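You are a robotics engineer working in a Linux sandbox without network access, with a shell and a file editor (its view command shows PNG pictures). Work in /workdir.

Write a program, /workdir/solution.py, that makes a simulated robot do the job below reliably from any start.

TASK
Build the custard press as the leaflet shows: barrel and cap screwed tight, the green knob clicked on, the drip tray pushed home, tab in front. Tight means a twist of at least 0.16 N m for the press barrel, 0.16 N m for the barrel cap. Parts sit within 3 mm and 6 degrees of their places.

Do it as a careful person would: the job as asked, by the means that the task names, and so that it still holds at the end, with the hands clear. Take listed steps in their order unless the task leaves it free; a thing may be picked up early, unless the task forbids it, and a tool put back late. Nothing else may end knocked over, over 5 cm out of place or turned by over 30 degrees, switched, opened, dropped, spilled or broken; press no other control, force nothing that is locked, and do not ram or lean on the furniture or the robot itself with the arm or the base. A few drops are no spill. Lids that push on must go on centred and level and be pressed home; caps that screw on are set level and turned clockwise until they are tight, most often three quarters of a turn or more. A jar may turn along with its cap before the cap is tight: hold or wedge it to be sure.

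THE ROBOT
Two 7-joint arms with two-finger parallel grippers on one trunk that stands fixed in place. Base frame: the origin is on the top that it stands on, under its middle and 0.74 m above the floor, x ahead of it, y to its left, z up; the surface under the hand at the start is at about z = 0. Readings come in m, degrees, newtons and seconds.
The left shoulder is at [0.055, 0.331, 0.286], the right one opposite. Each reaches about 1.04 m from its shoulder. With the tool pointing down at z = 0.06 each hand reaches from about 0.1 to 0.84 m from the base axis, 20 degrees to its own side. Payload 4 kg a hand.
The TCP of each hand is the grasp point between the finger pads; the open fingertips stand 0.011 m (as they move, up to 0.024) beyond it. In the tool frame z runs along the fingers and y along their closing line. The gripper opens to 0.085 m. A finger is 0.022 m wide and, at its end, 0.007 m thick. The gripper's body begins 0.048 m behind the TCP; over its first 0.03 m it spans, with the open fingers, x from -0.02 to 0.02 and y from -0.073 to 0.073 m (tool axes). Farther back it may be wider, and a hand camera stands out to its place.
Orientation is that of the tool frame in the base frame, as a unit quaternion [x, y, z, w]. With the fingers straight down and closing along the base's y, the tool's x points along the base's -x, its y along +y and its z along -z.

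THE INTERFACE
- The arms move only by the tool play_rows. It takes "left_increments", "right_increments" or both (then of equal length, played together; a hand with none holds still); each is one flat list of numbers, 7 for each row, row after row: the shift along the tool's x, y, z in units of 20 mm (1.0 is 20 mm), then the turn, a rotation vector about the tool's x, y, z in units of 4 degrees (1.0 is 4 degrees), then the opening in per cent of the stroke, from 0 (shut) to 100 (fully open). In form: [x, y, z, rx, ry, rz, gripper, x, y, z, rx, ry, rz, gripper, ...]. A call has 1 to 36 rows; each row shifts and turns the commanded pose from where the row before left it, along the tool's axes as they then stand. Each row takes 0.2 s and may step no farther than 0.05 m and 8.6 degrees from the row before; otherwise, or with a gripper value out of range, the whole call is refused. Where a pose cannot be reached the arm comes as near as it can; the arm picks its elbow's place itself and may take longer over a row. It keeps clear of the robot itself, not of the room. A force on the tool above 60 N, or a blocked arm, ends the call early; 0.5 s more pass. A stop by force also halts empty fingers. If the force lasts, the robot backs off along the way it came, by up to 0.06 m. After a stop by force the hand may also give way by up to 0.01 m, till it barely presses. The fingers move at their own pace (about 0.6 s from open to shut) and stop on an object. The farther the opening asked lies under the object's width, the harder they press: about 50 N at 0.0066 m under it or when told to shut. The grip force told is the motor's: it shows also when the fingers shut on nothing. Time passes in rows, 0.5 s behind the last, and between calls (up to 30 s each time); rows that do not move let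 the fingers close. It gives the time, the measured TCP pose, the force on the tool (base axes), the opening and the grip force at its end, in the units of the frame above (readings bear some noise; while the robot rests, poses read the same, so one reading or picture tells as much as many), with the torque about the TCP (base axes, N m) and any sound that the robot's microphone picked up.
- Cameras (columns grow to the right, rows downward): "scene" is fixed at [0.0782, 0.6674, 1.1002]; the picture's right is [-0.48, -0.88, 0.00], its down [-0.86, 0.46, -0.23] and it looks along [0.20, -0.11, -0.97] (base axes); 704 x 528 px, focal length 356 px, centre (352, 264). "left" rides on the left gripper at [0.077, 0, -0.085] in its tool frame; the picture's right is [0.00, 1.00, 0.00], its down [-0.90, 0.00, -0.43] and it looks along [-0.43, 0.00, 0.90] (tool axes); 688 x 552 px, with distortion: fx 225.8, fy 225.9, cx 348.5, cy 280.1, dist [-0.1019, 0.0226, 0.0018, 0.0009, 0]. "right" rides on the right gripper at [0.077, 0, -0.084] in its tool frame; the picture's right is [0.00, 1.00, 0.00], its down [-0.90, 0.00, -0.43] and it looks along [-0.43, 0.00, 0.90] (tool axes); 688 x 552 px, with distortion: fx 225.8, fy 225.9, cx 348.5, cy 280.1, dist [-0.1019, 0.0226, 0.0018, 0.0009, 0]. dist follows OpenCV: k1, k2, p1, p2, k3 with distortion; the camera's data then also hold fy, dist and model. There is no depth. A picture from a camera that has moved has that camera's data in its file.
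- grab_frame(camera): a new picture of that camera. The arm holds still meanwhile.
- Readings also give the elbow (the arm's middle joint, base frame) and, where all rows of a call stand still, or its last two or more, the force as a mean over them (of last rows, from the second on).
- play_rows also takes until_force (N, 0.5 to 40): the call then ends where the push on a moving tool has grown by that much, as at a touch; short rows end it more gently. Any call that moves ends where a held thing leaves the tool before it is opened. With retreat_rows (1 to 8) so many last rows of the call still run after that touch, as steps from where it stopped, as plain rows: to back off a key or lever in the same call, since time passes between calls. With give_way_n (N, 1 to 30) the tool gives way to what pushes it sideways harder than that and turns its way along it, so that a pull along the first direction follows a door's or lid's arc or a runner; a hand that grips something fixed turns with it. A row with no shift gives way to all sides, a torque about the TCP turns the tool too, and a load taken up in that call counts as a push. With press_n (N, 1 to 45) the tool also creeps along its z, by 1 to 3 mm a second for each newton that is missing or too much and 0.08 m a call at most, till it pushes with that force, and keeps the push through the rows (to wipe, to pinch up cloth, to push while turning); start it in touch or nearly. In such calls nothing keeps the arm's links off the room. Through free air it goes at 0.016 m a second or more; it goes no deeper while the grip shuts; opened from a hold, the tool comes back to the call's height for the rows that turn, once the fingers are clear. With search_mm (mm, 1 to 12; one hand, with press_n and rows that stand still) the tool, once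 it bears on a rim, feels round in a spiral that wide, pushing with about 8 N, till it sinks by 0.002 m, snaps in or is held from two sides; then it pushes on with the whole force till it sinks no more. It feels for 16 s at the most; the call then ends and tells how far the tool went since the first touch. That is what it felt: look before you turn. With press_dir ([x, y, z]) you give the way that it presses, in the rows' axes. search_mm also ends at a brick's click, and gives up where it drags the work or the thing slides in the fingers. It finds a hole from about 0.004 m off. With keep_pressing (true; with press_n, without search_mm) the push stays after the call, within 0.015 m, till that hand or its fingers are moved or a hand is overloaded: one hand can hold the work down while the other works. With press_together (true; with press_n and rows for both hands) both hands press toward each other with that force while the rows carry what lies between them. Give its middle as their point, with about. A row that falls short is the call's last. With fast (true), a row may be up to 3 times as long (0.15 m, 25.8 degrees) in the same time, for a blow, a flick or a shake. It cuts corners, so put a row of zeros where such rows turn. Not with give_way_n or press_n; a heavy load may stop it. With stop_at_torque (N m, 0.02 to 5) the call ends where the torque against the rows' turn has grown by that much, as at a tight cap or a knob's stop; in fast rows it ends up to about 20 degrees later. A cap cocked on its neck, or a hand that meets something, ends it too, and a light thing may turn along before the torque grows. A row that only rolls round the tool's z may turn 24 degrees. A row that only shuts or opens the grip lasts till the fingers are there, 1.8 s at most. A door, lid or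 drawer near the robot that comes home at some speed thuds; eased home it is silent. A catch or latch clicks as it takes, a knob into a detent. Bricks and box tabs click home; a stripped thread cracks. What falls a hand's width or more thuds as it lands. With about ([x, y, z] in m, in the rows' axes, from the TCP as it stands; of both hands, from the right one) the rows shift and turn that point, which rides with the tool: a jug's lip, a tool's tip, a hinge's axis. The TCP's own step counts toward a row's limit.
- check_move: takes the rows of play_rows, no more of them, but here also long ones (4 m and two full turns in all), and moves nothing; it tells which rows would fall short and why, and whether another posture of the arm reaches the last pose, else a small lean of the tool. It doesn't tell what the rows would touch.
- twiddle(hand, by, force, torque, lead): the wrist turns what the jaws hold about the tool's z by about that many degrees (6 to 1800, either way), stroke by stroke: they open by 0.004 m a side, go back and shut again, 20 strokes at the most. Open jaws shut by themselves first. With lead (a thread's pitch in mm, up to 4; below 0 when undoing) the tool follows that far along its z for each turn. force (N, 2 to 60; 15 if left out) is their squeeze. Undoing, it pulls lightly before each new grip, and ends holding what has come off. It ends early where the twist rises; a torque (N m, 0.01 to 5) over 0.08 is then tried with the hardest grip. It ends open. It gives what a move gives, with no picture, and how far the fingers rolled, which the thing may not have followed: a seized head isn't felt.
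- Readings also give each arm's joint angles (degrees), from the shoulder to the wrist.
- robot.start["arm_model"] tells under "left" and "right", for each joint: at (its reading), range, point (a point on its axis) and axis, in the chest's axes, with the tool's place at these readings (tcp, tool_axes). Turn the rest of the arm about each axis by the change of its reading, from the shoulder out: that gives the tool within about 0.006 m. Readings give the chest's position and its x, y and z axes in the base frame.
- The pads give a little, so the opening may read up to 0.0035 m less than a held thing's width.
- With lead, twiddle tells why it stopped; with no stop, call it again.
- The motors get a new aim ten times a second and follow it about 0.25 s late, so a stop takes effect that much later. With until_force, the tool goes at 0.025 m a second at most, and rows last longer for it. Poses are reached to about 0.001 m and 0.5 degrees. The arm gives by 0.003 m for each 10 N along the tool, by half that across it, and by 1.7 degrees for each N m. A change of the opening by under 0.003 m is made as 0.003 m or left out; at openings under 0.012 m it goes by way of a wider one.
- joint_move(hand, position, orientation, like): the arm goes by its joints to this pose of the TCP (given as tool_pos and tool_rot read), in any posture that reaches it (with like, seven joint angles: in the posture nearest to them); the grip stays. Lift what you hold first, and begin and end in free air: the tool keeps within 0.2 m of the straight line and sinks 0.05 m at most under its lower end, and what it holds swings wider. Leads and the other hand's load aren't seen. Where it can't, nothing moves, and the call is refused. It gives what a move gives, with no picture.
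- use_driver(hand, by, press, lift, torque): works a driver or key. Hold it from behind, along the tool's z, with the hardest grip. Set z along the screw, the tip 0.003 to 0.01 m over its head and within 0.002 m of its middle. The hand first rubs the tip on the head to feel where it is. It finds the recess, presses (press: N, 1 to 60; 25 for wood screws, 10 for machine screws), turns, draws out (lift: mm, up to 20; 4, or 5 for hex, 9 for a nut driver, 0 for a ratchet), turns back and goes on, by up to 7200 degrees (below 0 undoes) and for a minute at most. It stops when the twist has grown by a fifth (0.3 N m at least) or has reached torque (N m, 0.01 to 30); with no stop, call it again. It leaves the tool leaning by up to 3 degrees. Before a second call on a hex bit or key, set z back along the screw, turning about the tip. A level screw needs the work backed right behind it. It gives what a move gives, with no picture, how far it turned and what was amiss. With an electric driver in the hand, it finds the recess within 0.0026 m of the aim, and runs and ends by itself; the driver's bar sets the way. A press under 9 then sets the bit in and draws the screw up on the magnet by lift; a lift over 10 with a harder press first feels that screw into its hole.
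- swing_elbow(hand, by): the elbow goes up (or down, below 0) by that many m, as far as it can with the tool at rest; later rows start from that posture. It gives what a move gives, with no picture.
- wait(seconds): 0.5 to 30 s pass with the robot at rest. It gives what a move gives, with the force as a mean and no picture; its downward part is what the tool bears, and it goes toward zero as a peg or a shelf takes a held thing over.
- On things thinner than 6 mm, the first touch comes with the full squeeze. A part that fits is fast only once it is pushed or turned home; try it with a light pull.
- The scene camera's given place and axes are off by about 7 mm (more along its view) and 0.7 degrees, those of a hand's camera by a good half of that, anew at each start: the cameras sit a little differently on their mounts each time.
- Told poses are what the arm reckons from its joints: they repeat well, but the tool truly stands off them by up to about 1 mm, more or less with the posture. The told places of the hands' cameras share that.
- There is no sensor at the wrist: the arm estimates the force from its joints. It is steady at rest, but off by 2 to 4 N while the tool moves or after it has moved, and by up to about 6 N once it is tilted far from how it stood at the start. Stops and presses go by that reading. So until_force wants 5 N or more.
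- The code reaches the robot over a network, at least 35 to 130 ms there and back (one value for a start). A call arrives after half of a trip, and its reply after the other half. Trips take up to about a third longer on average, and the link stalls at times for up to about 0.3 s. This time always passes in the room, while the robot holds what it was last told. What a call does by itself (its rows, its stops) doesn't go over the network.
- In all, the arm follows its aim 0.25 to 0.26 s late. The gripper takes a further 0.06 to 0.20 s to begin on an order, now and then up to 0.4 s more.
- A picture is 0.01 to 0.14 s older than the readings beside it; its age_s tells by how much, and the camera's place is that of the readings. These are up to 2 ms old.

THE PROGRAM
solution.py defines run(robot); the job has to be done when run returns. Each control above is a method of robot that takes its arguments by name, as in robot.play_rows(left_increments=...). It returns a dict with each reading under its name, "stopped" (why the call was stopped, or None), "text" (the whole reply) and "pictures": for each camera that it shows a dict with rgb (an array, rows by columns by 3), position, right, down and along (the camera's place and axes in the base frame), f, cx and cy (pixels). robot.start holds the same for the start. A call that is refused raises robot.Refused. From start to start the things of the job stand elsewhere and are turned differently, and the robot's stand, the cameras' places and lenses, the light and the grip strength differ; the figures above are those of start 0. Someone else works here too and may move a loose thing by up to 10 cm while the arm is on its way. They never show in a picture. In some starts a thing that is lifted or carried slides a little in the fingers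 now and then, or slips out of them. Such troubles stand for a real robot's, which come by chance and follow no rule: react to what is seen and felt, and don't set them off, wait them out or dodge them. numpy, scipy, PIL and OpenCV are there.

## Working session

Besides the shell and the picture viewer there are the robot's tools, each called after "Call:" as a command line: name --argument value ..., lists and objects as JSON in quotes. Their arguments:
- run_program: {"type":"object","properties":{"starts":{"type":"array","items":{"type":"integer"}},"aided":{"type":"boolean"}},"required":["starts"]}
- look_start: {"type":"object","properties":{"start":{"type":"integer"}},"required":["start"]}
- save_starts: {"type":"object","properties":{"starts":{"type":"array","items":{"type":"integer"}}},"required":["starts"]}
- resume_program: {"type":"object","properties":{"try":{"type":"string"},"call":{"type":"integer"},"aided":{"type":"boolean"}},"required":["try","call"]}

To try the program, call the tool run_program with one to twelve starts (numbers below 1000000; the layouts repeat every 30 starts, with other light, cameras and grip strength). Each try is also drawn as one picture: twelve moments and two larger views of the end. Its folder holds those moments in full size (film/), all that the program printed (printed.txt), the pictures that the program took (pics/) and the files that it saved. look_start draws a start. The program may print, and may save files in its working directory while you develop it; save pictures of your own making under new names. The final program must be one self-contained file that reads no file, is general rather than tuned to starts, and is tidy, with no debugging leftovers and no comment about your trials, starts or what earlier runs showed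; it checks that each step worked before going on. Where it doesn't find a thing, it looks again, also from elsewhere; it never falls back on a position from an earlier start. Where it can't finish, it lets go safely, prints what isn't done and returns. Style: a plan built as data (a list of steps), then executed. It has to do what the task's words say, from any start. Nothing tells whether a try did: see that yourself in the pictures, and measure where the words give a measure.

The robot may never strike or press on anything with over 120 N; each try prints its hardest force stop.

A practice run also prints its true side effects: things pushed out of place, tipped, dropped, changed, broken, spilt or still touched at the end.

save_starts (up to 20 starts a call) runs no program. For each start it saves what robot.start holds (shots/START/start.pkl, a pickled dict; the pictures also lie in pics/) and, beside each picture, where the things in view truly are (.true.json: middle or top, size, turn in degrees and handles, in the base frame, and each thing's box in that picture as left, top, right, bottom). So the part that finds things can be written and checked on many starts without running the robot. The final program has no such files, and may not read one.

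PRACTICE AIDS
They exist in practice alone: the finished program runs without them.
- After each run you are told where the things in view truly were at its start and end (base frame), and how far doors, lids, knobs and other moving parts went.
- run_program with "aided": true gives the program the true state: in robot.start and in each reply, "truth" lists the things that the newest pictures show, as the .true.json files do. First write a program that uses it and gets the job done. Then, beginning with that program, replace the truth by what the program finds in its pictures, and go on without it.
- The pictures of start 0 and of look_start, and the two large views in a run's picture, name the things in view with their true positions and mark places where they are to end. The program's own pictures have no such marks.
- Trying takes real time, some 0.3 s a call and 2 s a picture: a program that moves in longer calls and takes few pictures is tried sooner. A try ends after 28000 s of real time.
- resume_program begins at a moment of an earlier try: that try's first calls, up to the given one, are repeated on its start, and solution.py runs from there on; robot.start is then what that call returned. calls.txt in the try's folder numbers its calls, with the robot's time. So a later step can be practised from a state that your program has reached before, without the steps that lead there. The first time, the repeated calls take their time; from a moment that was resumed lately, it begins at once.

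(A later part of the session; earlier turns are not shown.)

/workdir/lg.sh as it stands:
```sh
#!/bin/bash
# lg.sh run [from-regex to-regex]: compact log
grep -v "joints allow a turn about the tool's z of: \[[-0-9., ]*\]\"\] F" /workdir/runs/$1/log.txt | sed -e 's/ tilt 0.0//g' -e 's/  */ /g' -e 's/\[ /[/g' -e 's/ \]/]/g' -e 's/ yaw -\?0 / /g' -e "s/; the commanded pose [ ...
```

View /workdir/v/a.png

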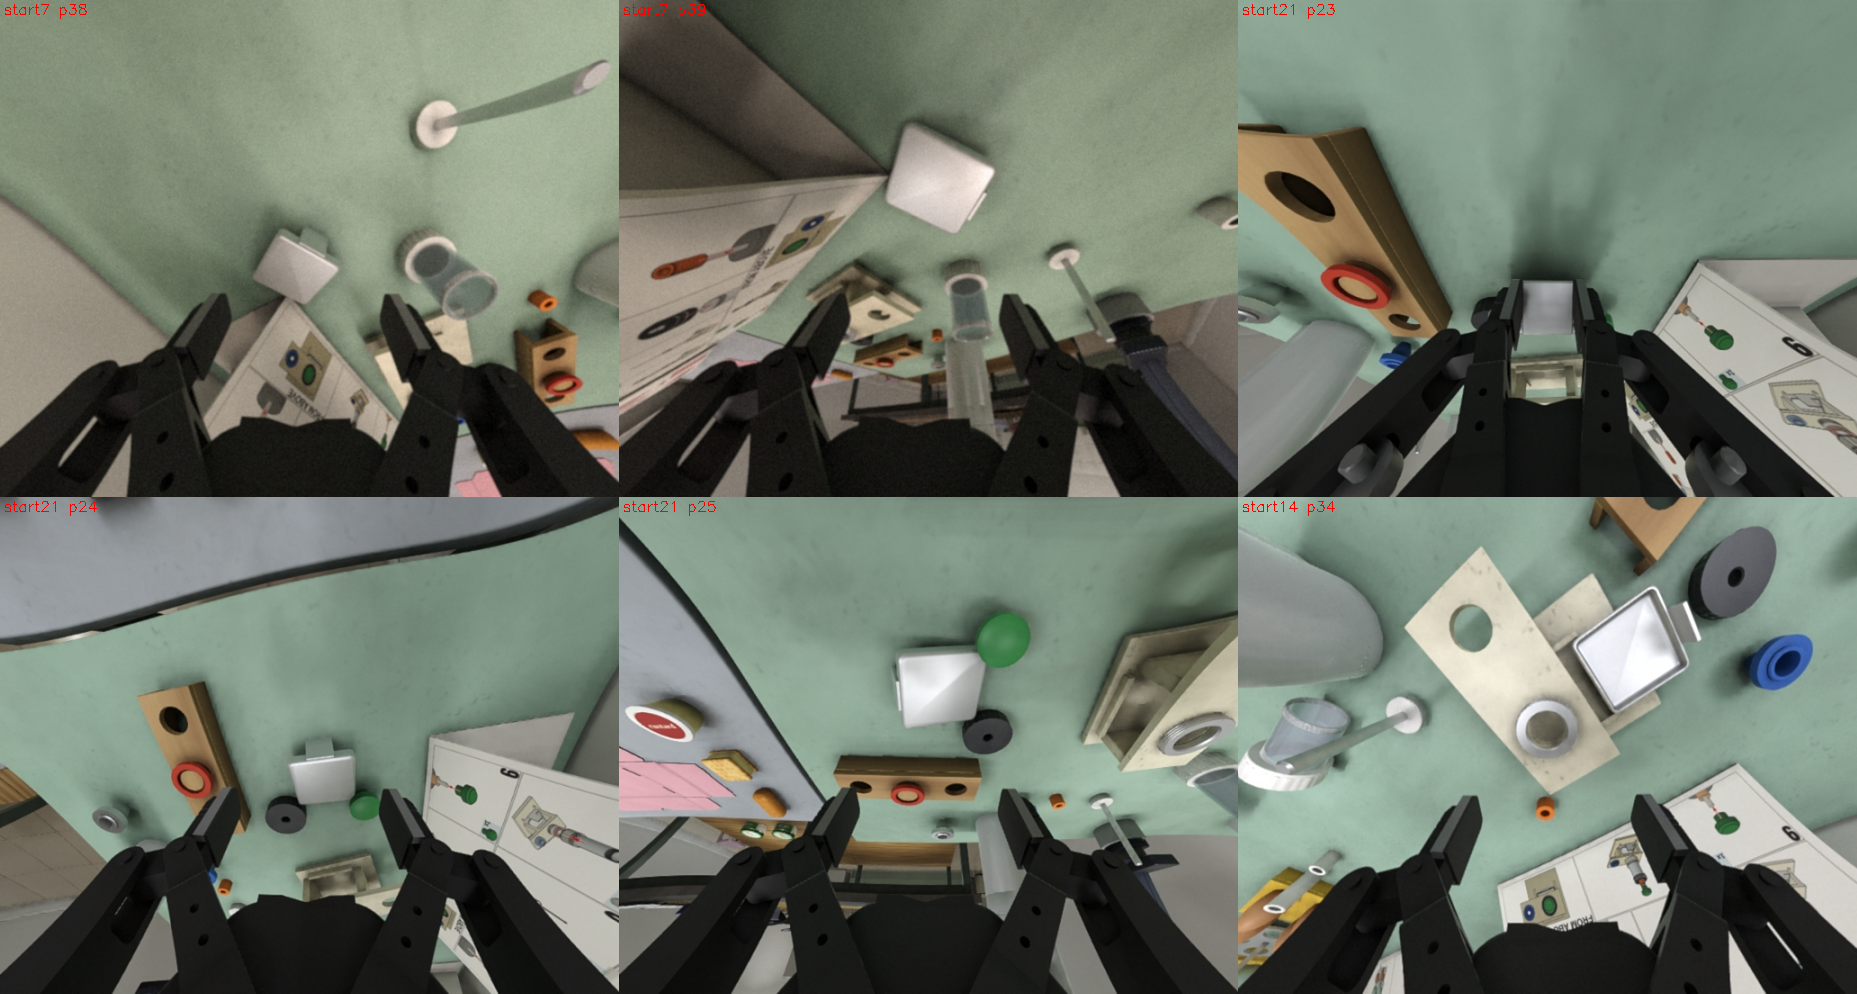

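```bash
cd /workdir && ./lg.sh 022_start18 | head -24 | cut -c1-200; echo ======; ./lg.sh 022_start14 "assemble steel" "XXXX" | grep -v " find \| pick \|recover\|!! assemble" | head -40 | cut -c1-170; echo =====; grep -h "out of reach" runs/022*/log.txt | sed 's/.*(row/(row/' | cut -c1-100 | sort | uniq -c; for s in 9 26; do ./lg.sh 022_start$s | grep "twiddle\|check" | cut -c1-150; done
```

```text
[1 p0 4s] take_stock 
[1 p0 4s] survey 
[21 p10 29s] calibrate -> q 0.76 mount [1.3 -2.3 13.2] [0.4 -0.1 -4.1] stand [399.3 182.9 0.] yaw -149
[21 p10 29s] sightings leaflet -> 0.56 [663. 79.8 0.] yaw -136 | 0.03 [96.3 140.1 0.] yaw 64
[21 p10 29s] sightings ring holder -> 0.76 [362.6 470. 0.] yaw 13 | 0.08 [-82.5 -230.3 0.] yaw 60
[29 p14 60s] sightings stand -> 0.20 [362.1 162.3 0.] yaw -149
[29 p14 60s] locate stand -> False 
[29 p14 60s] !! take_stock the stand is not where it was
[29 p14 60s] recover 
[31 p14 66s] take_stock 
[31 p14 66s] survey 
[51 p24 91s] calibrate -> q 0.75 mount [1.8 -2.1 13.] [0.7 -1.2 -4.8] stand [398.9 183.1 0.] yaw -149
[51 p24 91s] sightings leaflet -> 0.63 [662.2 79. 0.] yaw -136 | 0.13 [601.8 -303.6 0.] yaw -136
[51 p24 91s] sightings ring holder -> 0.75 [362. 469.7 0.] yaw -167 | 0.07 [-81.1 -226.8 0.] yaw -121
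[59 p28 120s] sightings stand -> 0.19 [357.1 160.1 0.] yaw -149
[59 p28 120s] locate stand -> False 
[59 p28 120s] !! take_stock the stand is not where it was
[59 p28 120s] recover 
[61 p28 125s] take_stock 
[61 p28 125s] survey 
[81 p38 150s] calibrate -> q 0.76 mount [1.8 -1.5 12.9] [1.2 -1.6 -5.9] stand [399.8 183.3 0.] yaw -149
[81 p38 150s] sightings leaflet -> 0.62 [664.6 79.3 0.] yaw -137 | 0.16 [602.4 -304.1 0.] yaw -136
[81 p38 150s] sightings ring holder -> 0.76 [362.7 470.3 0.] yaw -167 | 0.07 [-77.3 -222.2 0.] yaw -119
[89 p42 178s] sightings stand -> 0.38 [397.2 183.4 0.] yaw -149
======
[155 p58 291s] assemble steel nozzle
[159 p60 296s] sightings steel nozzle -> 0.29 [144.8 235.6 41.8] tilt 58.0 yaw -180 | 0.23 [91.3 139.5 6.8] tilt 58.0 yaw 83
[159 p60 296s] locate steel nozzle -> False 
[159 p60 296s] survey 
[179 p70 324s] sightings steel nozzle -> 0.27 [87.6 164.9 19.8] tilt 58.0 yaw 54 | 0.26 [104.8 244.6 0.]
[183 p72 340s] sightings steel nozzle -> 0.53 [102.2 276.4 6.8] tilt 58.0 yaw -99 | 0.40 [100.5 249.1 0.]
[183 p72 340s] locate steel nozzle -> True [102.6 273.4 8.1] tilt 55.6 yaw -99
[185 p73 344s] confirm steel nozzle -> True q 0.55 moved [-0.5 3.]
[185 p73 344s] confirm barrel -> True q 0.39 moved [0. 0.]
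[188 p74 348s] confirm steel nozzle -> False q 0.08 moved [0. 0.]
[188 p74 348s] !! grasp the steel nozzle is not between the fingers
[190 p74 352s] assemble steel nozzle
[194 p76 361s] sightings steel nozzle -> 0.26 [120.5 187.5 6.8] tilt 58.0 yaw -179 | 0.24 [120.5 235.4 19.8] tilt 58.0 yaw -179
[194 p76 361s] locate steel nozzle -> False 
[194 p76 361s] survey 
[215 p86 396s] sightings steel nozzle -> 0.37 [103.3 179.2 13.] | 0.35 [92.7 181.7 49.] tilt 180.0 yaw -180
[219 p88 411s] sightings steel nozzle -> 0.47 [101. 248.9 0.] | 0.42 [110.4 196.1 0.]
[219 p88 411s] locate steel nozzle -> True [101. 248.9 0.] yaw 0
[221 p89 416s] confirm steel nozzle -> False q 0.17 moved [0. 0.]
[221 p89 416s] !! grasp the steel nozzle is no longer where it was
[223 p89 420s] assemble steel nozzle
[224 p89 423s] . play_rows {} ["left hand out of reach, approached as far as the arm can: row 13 (row 13: the arm would meet the robot's body; short by 0.003 m and 2.0 de
[228 p91 427s] confirm barrel -> True q 0.50 moved [0. 0.]
[228 p91 427s] sightings steel nozzle -> 0.29 [90.1 271.6 6.8] tilt 58.0 yaw -67 | 0.26 [110.6 180. 49.] tilt 180.0 yaw -180
[228 p91 427s] locate steel nozzle -> True [262.2 432.4 45.9] tilt 4.5 yaw 175
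[230 p92 436s] confirm steel nozzle -> True q 0.41 moved [0.9 6.3]
[233 p93 441s] confirm steel nozzle -> False q 0.24 moved [0. 0.]
[233 p93 441s] !! grasp the steel nozzle is not between the fingers
[235 p93 444s] assemble steel nozzle
[239 p95 449s] sightings steel nozzle -> 0.33 [262.4 436.7 102.] tilt 180.0 yaw -180 | 0.27 [261. 433.3 13.]
[239 p95 449s] locate steel nozzle -> True [260.3 438. 98.5] tilt 177.6 yaw -180
[241 p95 482s] assemble steel nozzle
[245 p97 486s] sightings steel nozzle -> 0.30 [261.9 436.5 102.] tilt 180.0 yaw -180 | 0.30 [261.9 436.5 102.] tilt 180.0 yaw -180
[245 p97 486s] locate steel nozzle -> False 
[245 p97 486s] survey 
[265 p107 513s] sightings steel nozzle -> 0.39 [111.7 217.8 6.8] tilt 58.0 yaw 110 | 0.38 [103. 179.4 13.]
[269 p109 527s] confirm barrel -> True q 0.49 moved [0. 0.]
[269 p109 527s] sightings steel nozzle -> 0.32 [101.7 232. 49.] tilt 180.0 yaw 180 | 0.31 [117.8 230.6 19.8] tilt 58.0 yaw -179
[269 p109 527s] locate steel nozzle -> False 
[273 p111 537s] sightings steel nozzle -> 0.55 [109.6 274. 6.8] tilt 58.0 yaw -115 | 0.29 [99.9 249. 0.]
=====
      1 (row 11: the arm would meet the other arm; short by 0.016 m and 0.0 degrees)'] F [1.9 0.  0.2]
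      1 (row 13: the arm would meet the robot's body; short by 0.003 m and 2.0 degrees)"] F [-1.5  0.3 -1.3]
      1 (row 21: the arm would meet the other arm; short by 0.009 m and 0.0 degrees)'] F [-1.8  0.4 -1.1]
      1 (row 22: the arm would meet the other arm; short by 0.025 m and 1.0 degrees)'] F [ 0.4 -0.6 -1.3]
      1 (row 25: the arm would meet the other arm; short by 0.01 m and 1.0 degrees)'] F [-1.6  0.1 -1. ]
      1 (row 28: the arm would meet the other arm; short by 0.034 m and 1.0 degrees)'] F [-1.7  0.8 -0.2]
      1 (row 2: the arm would meet the other arm; short by 0.007 m and 0.0 degrees)'] F [-1.2  0.  -1.6]
      1 (row 2: the arm would meet the other arm; short by 0.008 m and 0.0 degrees)'] F [-0.9 -0.5 -0.8]
      1 (row 3: joint 1 at its end (1 is at the shoulder); short by 0.009 m and 6.0 degrees)'] F [ 0.2 -0.2 
      1 (row 3: joint 1 at its end (1 is at the shoulder); short by 0.012 m and 7.0 degrees)'] F [0.2 0.6 0.
      1 (row 3: the arm would meet the other arm; short by 0.012 m and 0.0 degrees)'] F [-0.6  0.6 -1. ]
      1 (row 3: the arm would meet the other arm; short by 0.012 m and 0.0 degrees)'] F [-1.4 -0.4 -1.2]
      1 (row 3: the arm would meet the other arm; short by 0.029 m and 3.0 degrees)'] F [-1.2 -0.7  0.5]
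      1 (row 3: the arm would meet the other arm; short by 0.032 m and 0.0 degrees)'] F [-1.6 -0.1 -1.9]
      1 (row 6: joint 1 at its end (1 is at the shoulder); short by 0.034 m and 7.0 degrees)'] F [-1.1 -0.7 
[65 p25 146s] check drip tray q 0.54 [0.9 -4.5 11.4] q 0.64 [0.1 -6.3 10.5] tilt 3.0 MB 211
[106 p39 210s] check steel nozzle q 0.75 [-0.8 0. 48.7] q 0.74 [-0.6 0.3 48.7] tilt 0.7 MB 211
[136 p49 252s] check blue nozzle q 0.76 [85.2 -0.8 40.7] q 0.76 [85.3 -0.8 40.7] tilt 0.2 MB 211
[182 p59 316s] check seal ring q 0.78 [-0.6 -1. 81.] q 0.79 [-0.6 -1.1 81.] tilt 1.0 MB 211
[207 p67 414s] . twiddle  ['fingers rolled: 1000.0', 'strokes: 6'] F [-0.6 -0.6 0.7]
[208 p67 439s] . twiddle  ['fingers rolled: 71.0', 'strokes: 3', 'stopped: the twist at the wrist rose to the torque asked for'] F [0.7 1. -0.6]
[209 p67 451s] . twiddle  ['fingers rolled: 2.0', 'strokes: 2', 'stopped: the twist at the wrist rose to the torque asked for'] F [-0.1 -0.2 -0.1]
[214 p69 459s] check barrel q 0.64 [-0.1 -0.3 64.9] q 0.61 [-0. -0.1 65.2] tilt 0.3 MB 211
[247 p80 504s] check piston q 0.66 [0.4 -0.5 89.3] q 0.66 [0.5 -0.5 89.4] tilt 0.1 MB 211
[272 p88 606s] . twiddle  ['fingers rolled: 1010.0', 'strokes: 6'] F [0.5 0.9 -1.6]
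[273 p88 630s] . twiddle  ['fingers rolled: 71.0', 'strokes: 3', 'stopped: the twist at the wrist rose to the torque asked for'] F [0.3 -0.1 -0.1]
[274 p88 642s] . twiddle  ['fingers rolled: 1.0', 'strokes: 2', 'stopped: the twist at the wrist rose to the torque asked for'] F [-0.6 -0.3 -0.4]
[283 p92 655s] check barrel cap q 0.74 [-0.5 -0.3 151.5] q 0.76 [-0.5 -0.1 151.4] tilt 1.3 MB 211
[313 p102 699s] check collar q 0.73 [0.9 -0.5 169.3] q 0.73 [0.4 -0.6 169.2] tilt 2.1 MB 211
[351 p114 756s] check knob q 0.79 [0.3 -0.6 198.] q 0.80 [0.4 -0.3 197.9] tilt 0.8 MB 211
[104 p36 216s] check drip tray q 0.56 [-0.2 -4.8 9.6] q 0.59 [0.6 -6.5 7.9] tilt 2.9 MB 231
[134 p46 256s] check steel nozzle q 0.52 [0.7 -0.3 48.7] q 0.52 [0.6 -0. 48.8] tilt 0.4 MB 231
[164 p56 299s] check blue nozzle q 0.62 [85.3 -0.1 39.6] q 0.64 [85.4 -0.7 39.4] tilt 1.0 MB 231
[256 p86 421s] check seal ring q 0.71 [0.7 0.1 80.6] q 0.73 [0.8 0.1 80.6] tilt 1.1 MB 231
[293 p97 537s] . twiddle  ['fingers rolled: 940.0', 'strokes: 6'] F [0.2 -0.2 -0.2]
[294 p97 564s] . twiddle  ['fingers rolled: 119.0', 'strokes: 3', 'stopped: the twist at the wrist rose to the torque asked for'] F [1.9 0.9 1.4]
[295 p97 576s] . twiddle  ['fingers rolled: 1.0', 'strokes: 2', 'stopped: the twist at the wrist rose to the torque asked for'] F [0.7 0.4 1.1]
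[300 p99 583s] check barrel q 0.42 [-0.5 0.2 66.4] q 0.42 [-0.8 0.7 67.] tilt 0.6 MB 231
[331 p109 631s] check piston q 0.50 [0.2 -0. 88.9] q 0.56 [-1.6 0.1 85.5] tilt 1.0 MB 231
[356 p117 730s] . twiddle  ['fingers rolled: 840.0', 'strokes: 6'] F [1.7 -0.9 1.3]
[357 p117 768s] . twiddle  ['fingers rolled: 219.0', 'strokes: 4', 'stopped: the twist at the wrist rose to the torque asked for'] F [0.7 0. -0.1]
[358 p117 780s] . twiddle  ['fingers rolled: 1.0', 'strokes: 2', 'stopped: the twist at the wrist rose to the torque asked for'] F [0.6 0.2 -0.1]
[363 p119 787s] check barrel cap q 0.56 [-0.2 0.2 150.6] q 0.56 [-0.3 0. 150.6] tilt 0.8 MB 231
[393 p129 828s] check collar q 0.44 [0.5 -0.4 167.9] q 0.50 [-0.2 -1.6 168.2] tilt 3.4 MB 231
[426 p139 876s] check knob q 0.72 [0.1 0.6 197.4] q 0.72 [0.2 0.5 197.4] tilt 0.3 MB 231
```

```bash
cd /workdir && ls && wc -l src/*.py dev/*.py && cat b.sh build.sh lg.sh && cat src/10_geometry.py src/20_shape.py src/30_parts.py
```

```text
__pycache__
b.sh
build.sh
dev
lg.sh
pics
runs
shots
solution.py
src
start0
truth.py
v
    78 src/10_geometry.py
   115 src/20_shape.py
    98 src/30_parts.py
   379 src/40_vision.py
   159 src/50_arm.py
   169 src/60_planner.py
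   520 src/70_worker.py
    49 src/80_plan.py
    64 dev/base.py
    12 dev/col.py
    30 dev/col2.py
    12 dev/e1.py
    16 dev/e2.py
    20 dev/e3.py
    32 dev/e4.py
    14 dev/e5.py
    23 dev/e6.py
     9 dev/e7.py
     8 dev/ed.py
    71 dev/fitgeo.py
    13 dev/g1.py
    11 dev/g2.py
    24 dev/g3.py
    10 dev/g4.py
    28 dev/geo.py
    37 dev/lib.py
    42 dev/m0.py
    25 dev/m1.py
    13 dev/m2.py
    41 dev/m3.py
    36 dev/m4.py
    10 dev/m5.py
     9 dev/mont.py
    13 dev/mv.py
    10 dev/ov.py
    15 dev/p1.py
    17 dev/p2.py
    21 dev/rect.py
     5 dev/showrun.py
     6 dev/sv.py
    74 dev/trace.py
    14 dev/tw.py
    23 dev/v1.py
  2375 total
#!/bin/bash
cd /workdir; ./build.sh src/[1-8]0*.py dev/trace.py
#!/bin/bash
# usage: build.sh files... -> solution.py
out=/workdir/solution.py; : > $out
for f in "$@"; do cat $f >> $out; printf '\n\n' >> $out; done
python - <<'P'
s=open('/workdir/solution.py').read().rstrip()+'\n'
open('/workdir/solution.py','w').write(s); compile(s,'solution.py','exec')
P
#!/bin/bash
# lg.sh run [from-regex to-regex]: compact log
grep -v "joints allow a turn about the tool's z of: \[[-0-9., ]*\]\"\] F" /workdir/runs/$1/log.txt | sed -e 's/ tilt 0.0//g' -e 's/  */ /g' -e 's/\[ /[/g' -e 's/ \]/]/g' -e 's/ yaw -\?0 / /g' -e "s/; the commanded pose [^\"']*//" -e 's/ (left hand)//' -e 's/the force on the tool changed by as much as was asked/FORCE/' -e "s/{'hand': 'left', 'by.*lead': 2}//" -e 's/ c[0-9]*\]/]/' -e 's/ next \[.*//' | cut -c1-220 | if [ -n "$2" ]; then sed -n "/$2/,/$3/p"; else cat; fi
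import contextlib
import copy
import itertools
import re
from collections import namedtuple
from functools import cached_property

import cv2
import numpy as np
from numpy.linalg import inv, norm
from scipy.spatial.transform import Rotation

# ----------------------------------------------------------------------------
# Geometry. Poses are 4 x 4 matrices; lengths are in m and angles in degrees.
# ----------------------------------------------------------------------------

MM = 0.001
X, Y, Z = np.eye(3)


def unit(v):
    v = np.asarray(v, float)
    return v / np.maximum(norm(v, axis=-1, keepdims=True), 1e-12)


def frame(position=(0, 0, 0), axes=np.eye(3)):
    pose = np.eye(4)
    pose[:3, :3], pose[:3, 3] = axes, position
    return pose


def shift(x=0.0, y=0.0, z=0.0):
    return frame((x, y, z))


def turn(axis, degrees):
    return frame(axes=cv2.Rodrigues(unit(axis) * np.radians(degrees))[0])


def nudge(six):
    """The pose for a shift (m) and a rotation vector (degrees)."""
    return frame(six[:3], cv2.Rodrigues(np.radians(np.asarray(six[3:], float)))[0])


def carry(pose, points):
    return np.asarray(points, float) @ pose[:3, :3].T + pose[:3, 3]


def heading(v):
    return np.degrees(np.arctan2(v[1], v[0]))


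def toward(degrees):
    return np.array([np.cos(np.radians(degrees)), np.sin(np.radians(degrees)), 0.0])


def wrap(degrees):
    return (degrees + 180) % 360 - 180


def angle(a, b):
    return np.degrees(np.arccos(np.clip(unit(a) @ unit(b), -1, 1)))


def rotation_between(a, b):
    """The rotation vector (degrees, in the axes of a) that turns pose a into pose b."""
    return Rotation.from_matrix(a[:3, :3].T @ b[:3, :3]).as_rotvec(degrees=True)


def between(a, b, share):
    pose = a @ nudge([0, 0, 0, *(rotation_between(a, b) * share)])
    pose[:3, 3] = a[:3, 3] + share * (b[:3, 3] - a[:3, 3])
    return pose


def pointing_down(position, yaw, pitch=0.0):
    """A tool pose with its camera toward yaw; a positive pitch leans the hand that way."""
    return frame(position) @ turn(Z, yaw) @ turn(Y, pitch) @ turn(X, 180)


class Shape:
    """A solid, given in mm: an outline (r, z) turned about z, and boxes.

    Upright bores (x, y, r, floor) and cuts (a point and the outward normal) take away from the boxes.
    Its marks are the edges that a picture shows: circles (x, y, r, z), lines (two points)
    and the flanks of turned surfaces (two outline points).
    """

    GRID = 0.25 * MM

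    def __init__(self, outline=(), boxes=(), bores=(), cuts=(), circles=(), lines=(), flanks=()):
        self.outline = np.reshape(outline, (-1, 2)) * MM
        self.boxes = np.reshape(boxes, (-1, 3, 2)) * MM
        self.bores = np.reshape(bores, (-1, 4)) * MM
        self.cuts = np.reshape(cuts, (-1, 2, 3)) * MM
        self.circles = np.reshape(circles, (-1, 4)) * MM
        self.lines = np.reshape(lines, (-1, 2, 3)) * MM
        self.flanks = np.reshape(flanks, (-1, 2, 2)) * MM

    @cached_property
    def section(self):
        """Signed distances to the outline, on a grid over r and z."""
        low = self.outline[:, 1].min() - 0.02
        size = ((self.outline.max(0) - [0, low] + 0.02) / self.GRID).astype(int)
        mask = np.zeros(size[::-1], np.uint8)
        corners = (self.outline - [0, low]) / self.GRID
        cv2.fillPoly(mask, [np.round(corners).astype(np.int32)], 1)
        outer, inner = (cv2.distanceTransform(m, cv2.DIST_L2, 5) for m in (1 - mask, mask))
        return low, np.where(mask, 1 - inner, outer) * self.GRID

    @cached_property
    def skin(self):
        """Points spread over the surface."""
        points = [np.zeros((0, 3))]
        for a, b in zip(self.outline, np.roll(self.outline, -1, 0)):
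            for radius, z in np.linspace(a, b, int(norm(b - a) / 0.007) + 1, False):
                turns = np.linspace(0, 2 * np.pi, 4 * int(radius / 0.005) + 4, False)
                points.append(np.c_[radius * np.cos(turns), radius * np.sin(turns), z + 0 * turns])
        for box in self.boxes:
            step = max(0.01, np.ptp(box, axis=1).max() / 12)
            points.append(list(itertools.product(*(np.linspace(lo, hi, int((hi - lo) / step) + 2) for lo, hi in box))))
        points = np.vstack(points)
        return points[np.abs(self.distance(points)) < 0.6 * MM]

    @cached_property
    def middle(self):
        return (self.skin.min(0) + self.skin.max(0)) / 2

    @cached_property
    def radius(self):
        return norm(self.skin - self.middle, axis=1).max()

    def distance(self, points):
        """How far points lie outside the solid (below 0: inside)."""
        x, y, z = np.moveaxis(points, -1, 0)
        gap = np.full(x.shape, np.inf)
        for box in self.boxes:
            dx, dy, dz = (np.maximum(lo - c, c - hi) for c, (lo, hi) in zip((x, y, z), box))
            out = np.sqrt(np.maximum(dx, 0) ** 2 + np.maximum(dy, 0) ** 2 + np.maximum(dz, 0) ** 2)
            gap = np.minimum(gap, out + np.minimum(np.maximum(np.maximum(dx, dy), dz), 0))
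        for bx, by, radius, floor in self.bores:
            gap = np.maximum(gap, np.minimum(radius - np.hypot(x - bx, y - by), z - floor))
        for point, normal in self.cuts:
            gap = np.maximum(gap, (points - point) @ unit(normal))
        if len(self.outline):
            low, table = self.section
            row, col = (z - low) / self.GRID, np.hypot(x, y) / self.GRID
            i, j = np.clip(row, 0, table.shape[0] - 1), np.minimum(col, table.shape[1] - 1)
            near = table[(i + 0.5).astype(int), (j + 0.5).astype(int)]
            gap = np.minimum(gap, near + np.hypot(row - i, col - j) * self.GRID)
        return gap

    def hides(self, points, eye):
        """Which of the points this solid hides from the eye."""
        rays = unit(eye - points)
        along = ((self.middle - points) * rays).sum(1)
        chord = np.sqrt(np.maximum(self.radius ** 2 - norm(self.middle - points, axis=1) ** 2 + along ** 2, 0))
        run, end = np.maximum(along - chord, 0.8 * MM), np.minimum(along + chord, norm(eye - points, axis=1))
        hidden = np.zeros(len(points), bool)
        while len(live := np.flatnonzero((run < end) & ~hidden)):
            gap = self.distance(points[live, None] + rays[live, None] * (run[live, None] + [0, MM, 2 * MM])[..., None])
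            hidden[live] = gap.min(1) < -0.15 * MM
            run[live] += 2 * MM + np.maximum(gap[:, 2], MM)
        return hidden

    def marks(self, eye, spacing):
        """Points on the edges as seen from the eye, and the edges' directions there."""
        points, tangents = [], []
        for x, y, radius, z in self.circles:
            a = np.linspace(0, 2 * np.pi, max(10, int(2 * np.pi * radius / spacing)), False)
            points.append(np.c_[x + radius * np.cos(a), y + radius * np.sin(a), z + 0 * a])
            tangents.append(np.c_[-np.sin(a), np.cos(a), 0 * a])
        lines = list(self.lines)
        for (r0, z0), (r1, z1) in self.flanks:
            cosine = (r0 + (r1 - r0) * (eye[2] - z0) / (z1 - z0)) / max(norm(eye[:2]), MM)
            for side in (-1, 1) if abs(cosine) < 0.97 else ():
                out = toward(heading(eye) + side * np.degrees(np.arccos(cosine)))
                lines.append((out * r0 + Z * z0, out * r1 + Z * z1))
        for a, b in lines:
            count = max(1, int(norm(b - a) / spacing))
            points.append(a + np.outer((np.arange(count) + 0.5) / count, b - a))
            tangents.append(np.tile(unit(b - a), (count, 1)))
        return np.vstack(points), np.vstack(tangents)


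def rim(x0, x1, y0, y1, heights, inset=0.0):
    """The four sides of a level rectangle at these heights, each shortened by inset at both ends."""
    return ([((x0 + inset, y, z), (x1 - inset, y, z)) for y in (y0, y1) for z in heights]
            + [((x, y0 + inset, z), (x, y1 - inset, z)) for x in (x0, x1) for z in heights])


def rings(*corners):
    return [(0, 0, r, z) for r, z in corners]
# ----------------------------------------------------------------------------
# The things of the job. Sizes in this section are in mm.
# ----------------------------------------------------------------------------

class Part:
    """A kind of thing: its shape and colour, the tilts it can rest at and where it is held.

    A pinch is a point (x, y, z), the yaw of the hand there, the width between the pads
    and how far the fingertips should reach past the point. Paint is some points that show its colour.
    """

    def __init__(self, name, shape, colour, pinches=(), tilts=(0,), paint=()):
        self.name, self.shape, self.colour, self.pinches, self.tilts = name, shape, colour, pinches, tilts
        self.round = not len(shape.boxes)
        self.paint = np.multiply(paint, MM) if paint else np.random.default_rng(0).permutation(shape.skin)[:80]

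    def resting(self, tilt):
        """The pose on the table at this tilt, with the part's middle over the origin."""
        pose = turn(Y, tilt) @ frame(-self.shape.middle if tilt else (0, 0, 0))
        return shift(z=-carry(pose, self.shape.skin)[:, 2].min()) @ pose


def nozzle(name, colour):
    return Part(name, Shape(
        outline=[(6, 0), (8, 0), (14, 12), (14, 25), (23.5, 25), (23.5, 33), (15, 33), (15, 36), (11, 36), (11, 12)],
        circles=rings((23.5, 33), (23.5, 25), (15, 36), (11, 36), (8, 0)),
        flanks=[((8, 0), (14, 12)), ((14, 12), (14, 25)), ((23.5, 25), (23.5, 33))]),
        colour, pinches=[(0, 0, 31, 0, 47, 6)], tilts=(0, 58, 180))


STEEL_NOZZLE, BLUE_NOZZLE = nozzle("steel nozzle", "grey"), nozzle("blue nozzle", "blue")

STAND = Part("stand", Shape(
    outline=[(15.5, 60), (22.9, 60), (22.9, 74), (15.5, 74)],
    boxes=[((-61.8, 74.8), (-99.7, 49.7), (0, 11.5)), ((-54, 116), (-36, 36), (58.5, 66)),
           ((-52, -42), (-30, 30), (10, 59)), ((42, 52), (-30, 30), (10, 59)),
           ((-45.5, -40.6), (-61, 30), (10, 18)), ((40.6, 45.5), (-61, 30), (10, 18)),
           ((-39, 39), (36, 41), (10, 20))],
    bores=[(0, 0, 15.5, 30), (86, 0, 14.6, 30)],
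    circles=[*rings((22.9, 74), (15.5, 74)), (86, 0, 14.6, 66)],
    lines=[*rim(-61.8, 74.8, -99.7, 49.7, (0, 11.5), 4), *rim(-54, 116, -36, 36, (58.5, 66), 4)]), "cream")

TRAY = Part("drip tray", Shape(
    boxes=[((-38.8, 38.8), (-40.8, 40.8), (0, 2.6)), ((-15.5, 15.5), (-43.8, -41), (0, 36)),
           ((-38.8, -36.5), (-40.8, 40.8), (0, 14)), ((36.5, 38.8), (-40.8, 40.8), (0, 14)),
           ((-38.8, 38.8), (-40.8, -38.5), (0, 14)), ((-38.8, 38.8), (38.5, 40.8), (0, 14))],
    lines=[*rim(-38.8, 38.8, -40.8, 40.8, [14], 5), *rim(-36.5, 36.5, -38.5, 38.5, (2.6, 14), 5),
           *rim(-15.5, 15.5, -43.8, -41, [36]), *[((x, -42.5, 15), (x, -42.5, 35)) for x in (-15.5, 15.5)]]),
    "grey", pinches=[(0, -42.5, 30, yaw, 31 if yaw % 180 else 3, 9) for yaw in (90, 0, 270, 180)])

RING = Part("seal ring", Shape(
    outline=[(16, 0), (23.4, 0), (23.4, 6), (16, 6)],
    circles=rings((23.4, 6), (23.4, 0), (16, 6), (16, 0))), "red", pinches=[(0, 0, 3, 0, 41.5, 6)])

BARREL = Part("barrel", Shape(
    outline=[(25.5, 0), (29.8, 0), (29.8, 28), (23.4, 28), (23.4, 86), (24, 86), (24, 95), (21.2, 95), (21.2, 21),
             (25.5, 21)],
    circles=rings((29.8, 0), (25.5, 0), (29.8, 28), (24, 95), (21.2, 95)),
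    flanks=[((29.8, 0), (29.8, 28)), ((23.4, 28), (23.4, 86))]),
    "grey", pinches=[(0, 0, 72, 0, 48, 12), (0, 0, 16, 0, 60, 8)], tilts=(0, 95, 180))

PISTON = Part("piston", Shape(
    outline=[(0, 0), (20.3, 0), (20.3, 13.2), (5, 13.2), (5, 124), (0, 124)],
    circles=rings((20.3, 0), (20.3, 13.2), (5, 124)), flanks=[((20.3, 0), (20.3, 13.2)), ((5, 15), (5, 124))]),
    "grey", pinches=[(0, 0, 108, 0, 10, 12), (0, 0, 55, 0, 10, 8)], tilts=(0, 98),
    paint=[*(r * toward(a) + 9 * Z for r in (11, 19) for a in range(0, 360, 30)), *(z * Z for z in (40, 80, 122))])

CAP = Part("barrel cap", Shape(
    outline=[(25.5, 0), (29.3, 0), (29.3, 17.8), (6.1, 17.8), (6.1, 13), (25.5, 13)],
    circles=rings((29.3, 0), (25.5, 0), (29.3, 17.8), (6.1, 17.8), (6.1, 13)), flanks=[((29.3, 0), (29.3, 17.8))]),
    "black", pinches=[(0, 0, 14, 0, 59, 9)], tilts=(0, 90, 180))

COLLAR = Part("collar", Shape(
    outline=[(5.6, 0), (11.8, 0), (11.8, 20), (5.6, 20)],
    circles=rings((11.8, 0), (11.8, 20), (5.6, 20), (5.6, 0)), flanks=[((11.8, 0), (11.8, 20))]),
    "orange", pinches=[(0, 0, 14, 0, 24, 8)], tilts=(0, 90))

KNOB = Part("knob", Shape(
    outline=[(5.2, 0), (11.6, 0), (11.6, 15), (21, 18.5), (21, 28), (16, 32), (0, 32), (0, 14), (5.2, 14)],
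    circles=rings((11.6, 0), (5.2, 0), (21, 18.5), (21, 28)), flanks=[((11.6, 0), (11.6, 15)), ((21, 18.5), (21, 28))]),
    "green", pinches=[(0, 0, 25, 0, 42, 7)], tilts=(0, 64, 180))

HOLDER = Part("ring holder", Shape(
    outline=[(0, 30), (19.5, 30), (19.5, 43), (14, 43), (14, 46), (0, 46)],
    boxes=[((-100, 100), (-30, 30), (0, 35.2))],
    circles=[(x, 0, 15.6, 35.2) for x in (-68, 68)], lines=rim(-100, 100, -30, 30, [35.2], 3)), "wood")

LEAFLET = Part("leaflet", Shape(
    boxes=[((-211, 211), (-94, 110), (0, 268))], cuts=[((0, -94, 0), (0, -100, 53))],
    lines=[((-205, -94, 0), (205, -94, 0)), *[((x, -94, 0), (x, -41, 100)) for x in (-211, 211)]]),
    "paper", paint=[(x, -94 + 0.53 * z, z) for x in range(-200, 201, 25) for z in (8, 32, 64)])
LEAFLET_FRONT = MM * np.array([(x, -104, 0) for x in range(-200, 201, 25)]
                              + [(x, y, 0) for x in (-221, 221) for y in (-90, -75, -60, -45)])

ARM_BASE = Shape(outline=[(0, 0), (47, 0), (47, 280), (0, 280)])
POLE = Shape(outline=[(0, 0), (45, 0), (45, 800), (0, 800)])
POLE_FOOT = Shape(outline=[(0, 0), (62, 0), (62, 30), (45, 110), (0, 110)])
WALL = Shape(boxes=[((-900, 900), (130, 400), (0, 900))])
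```

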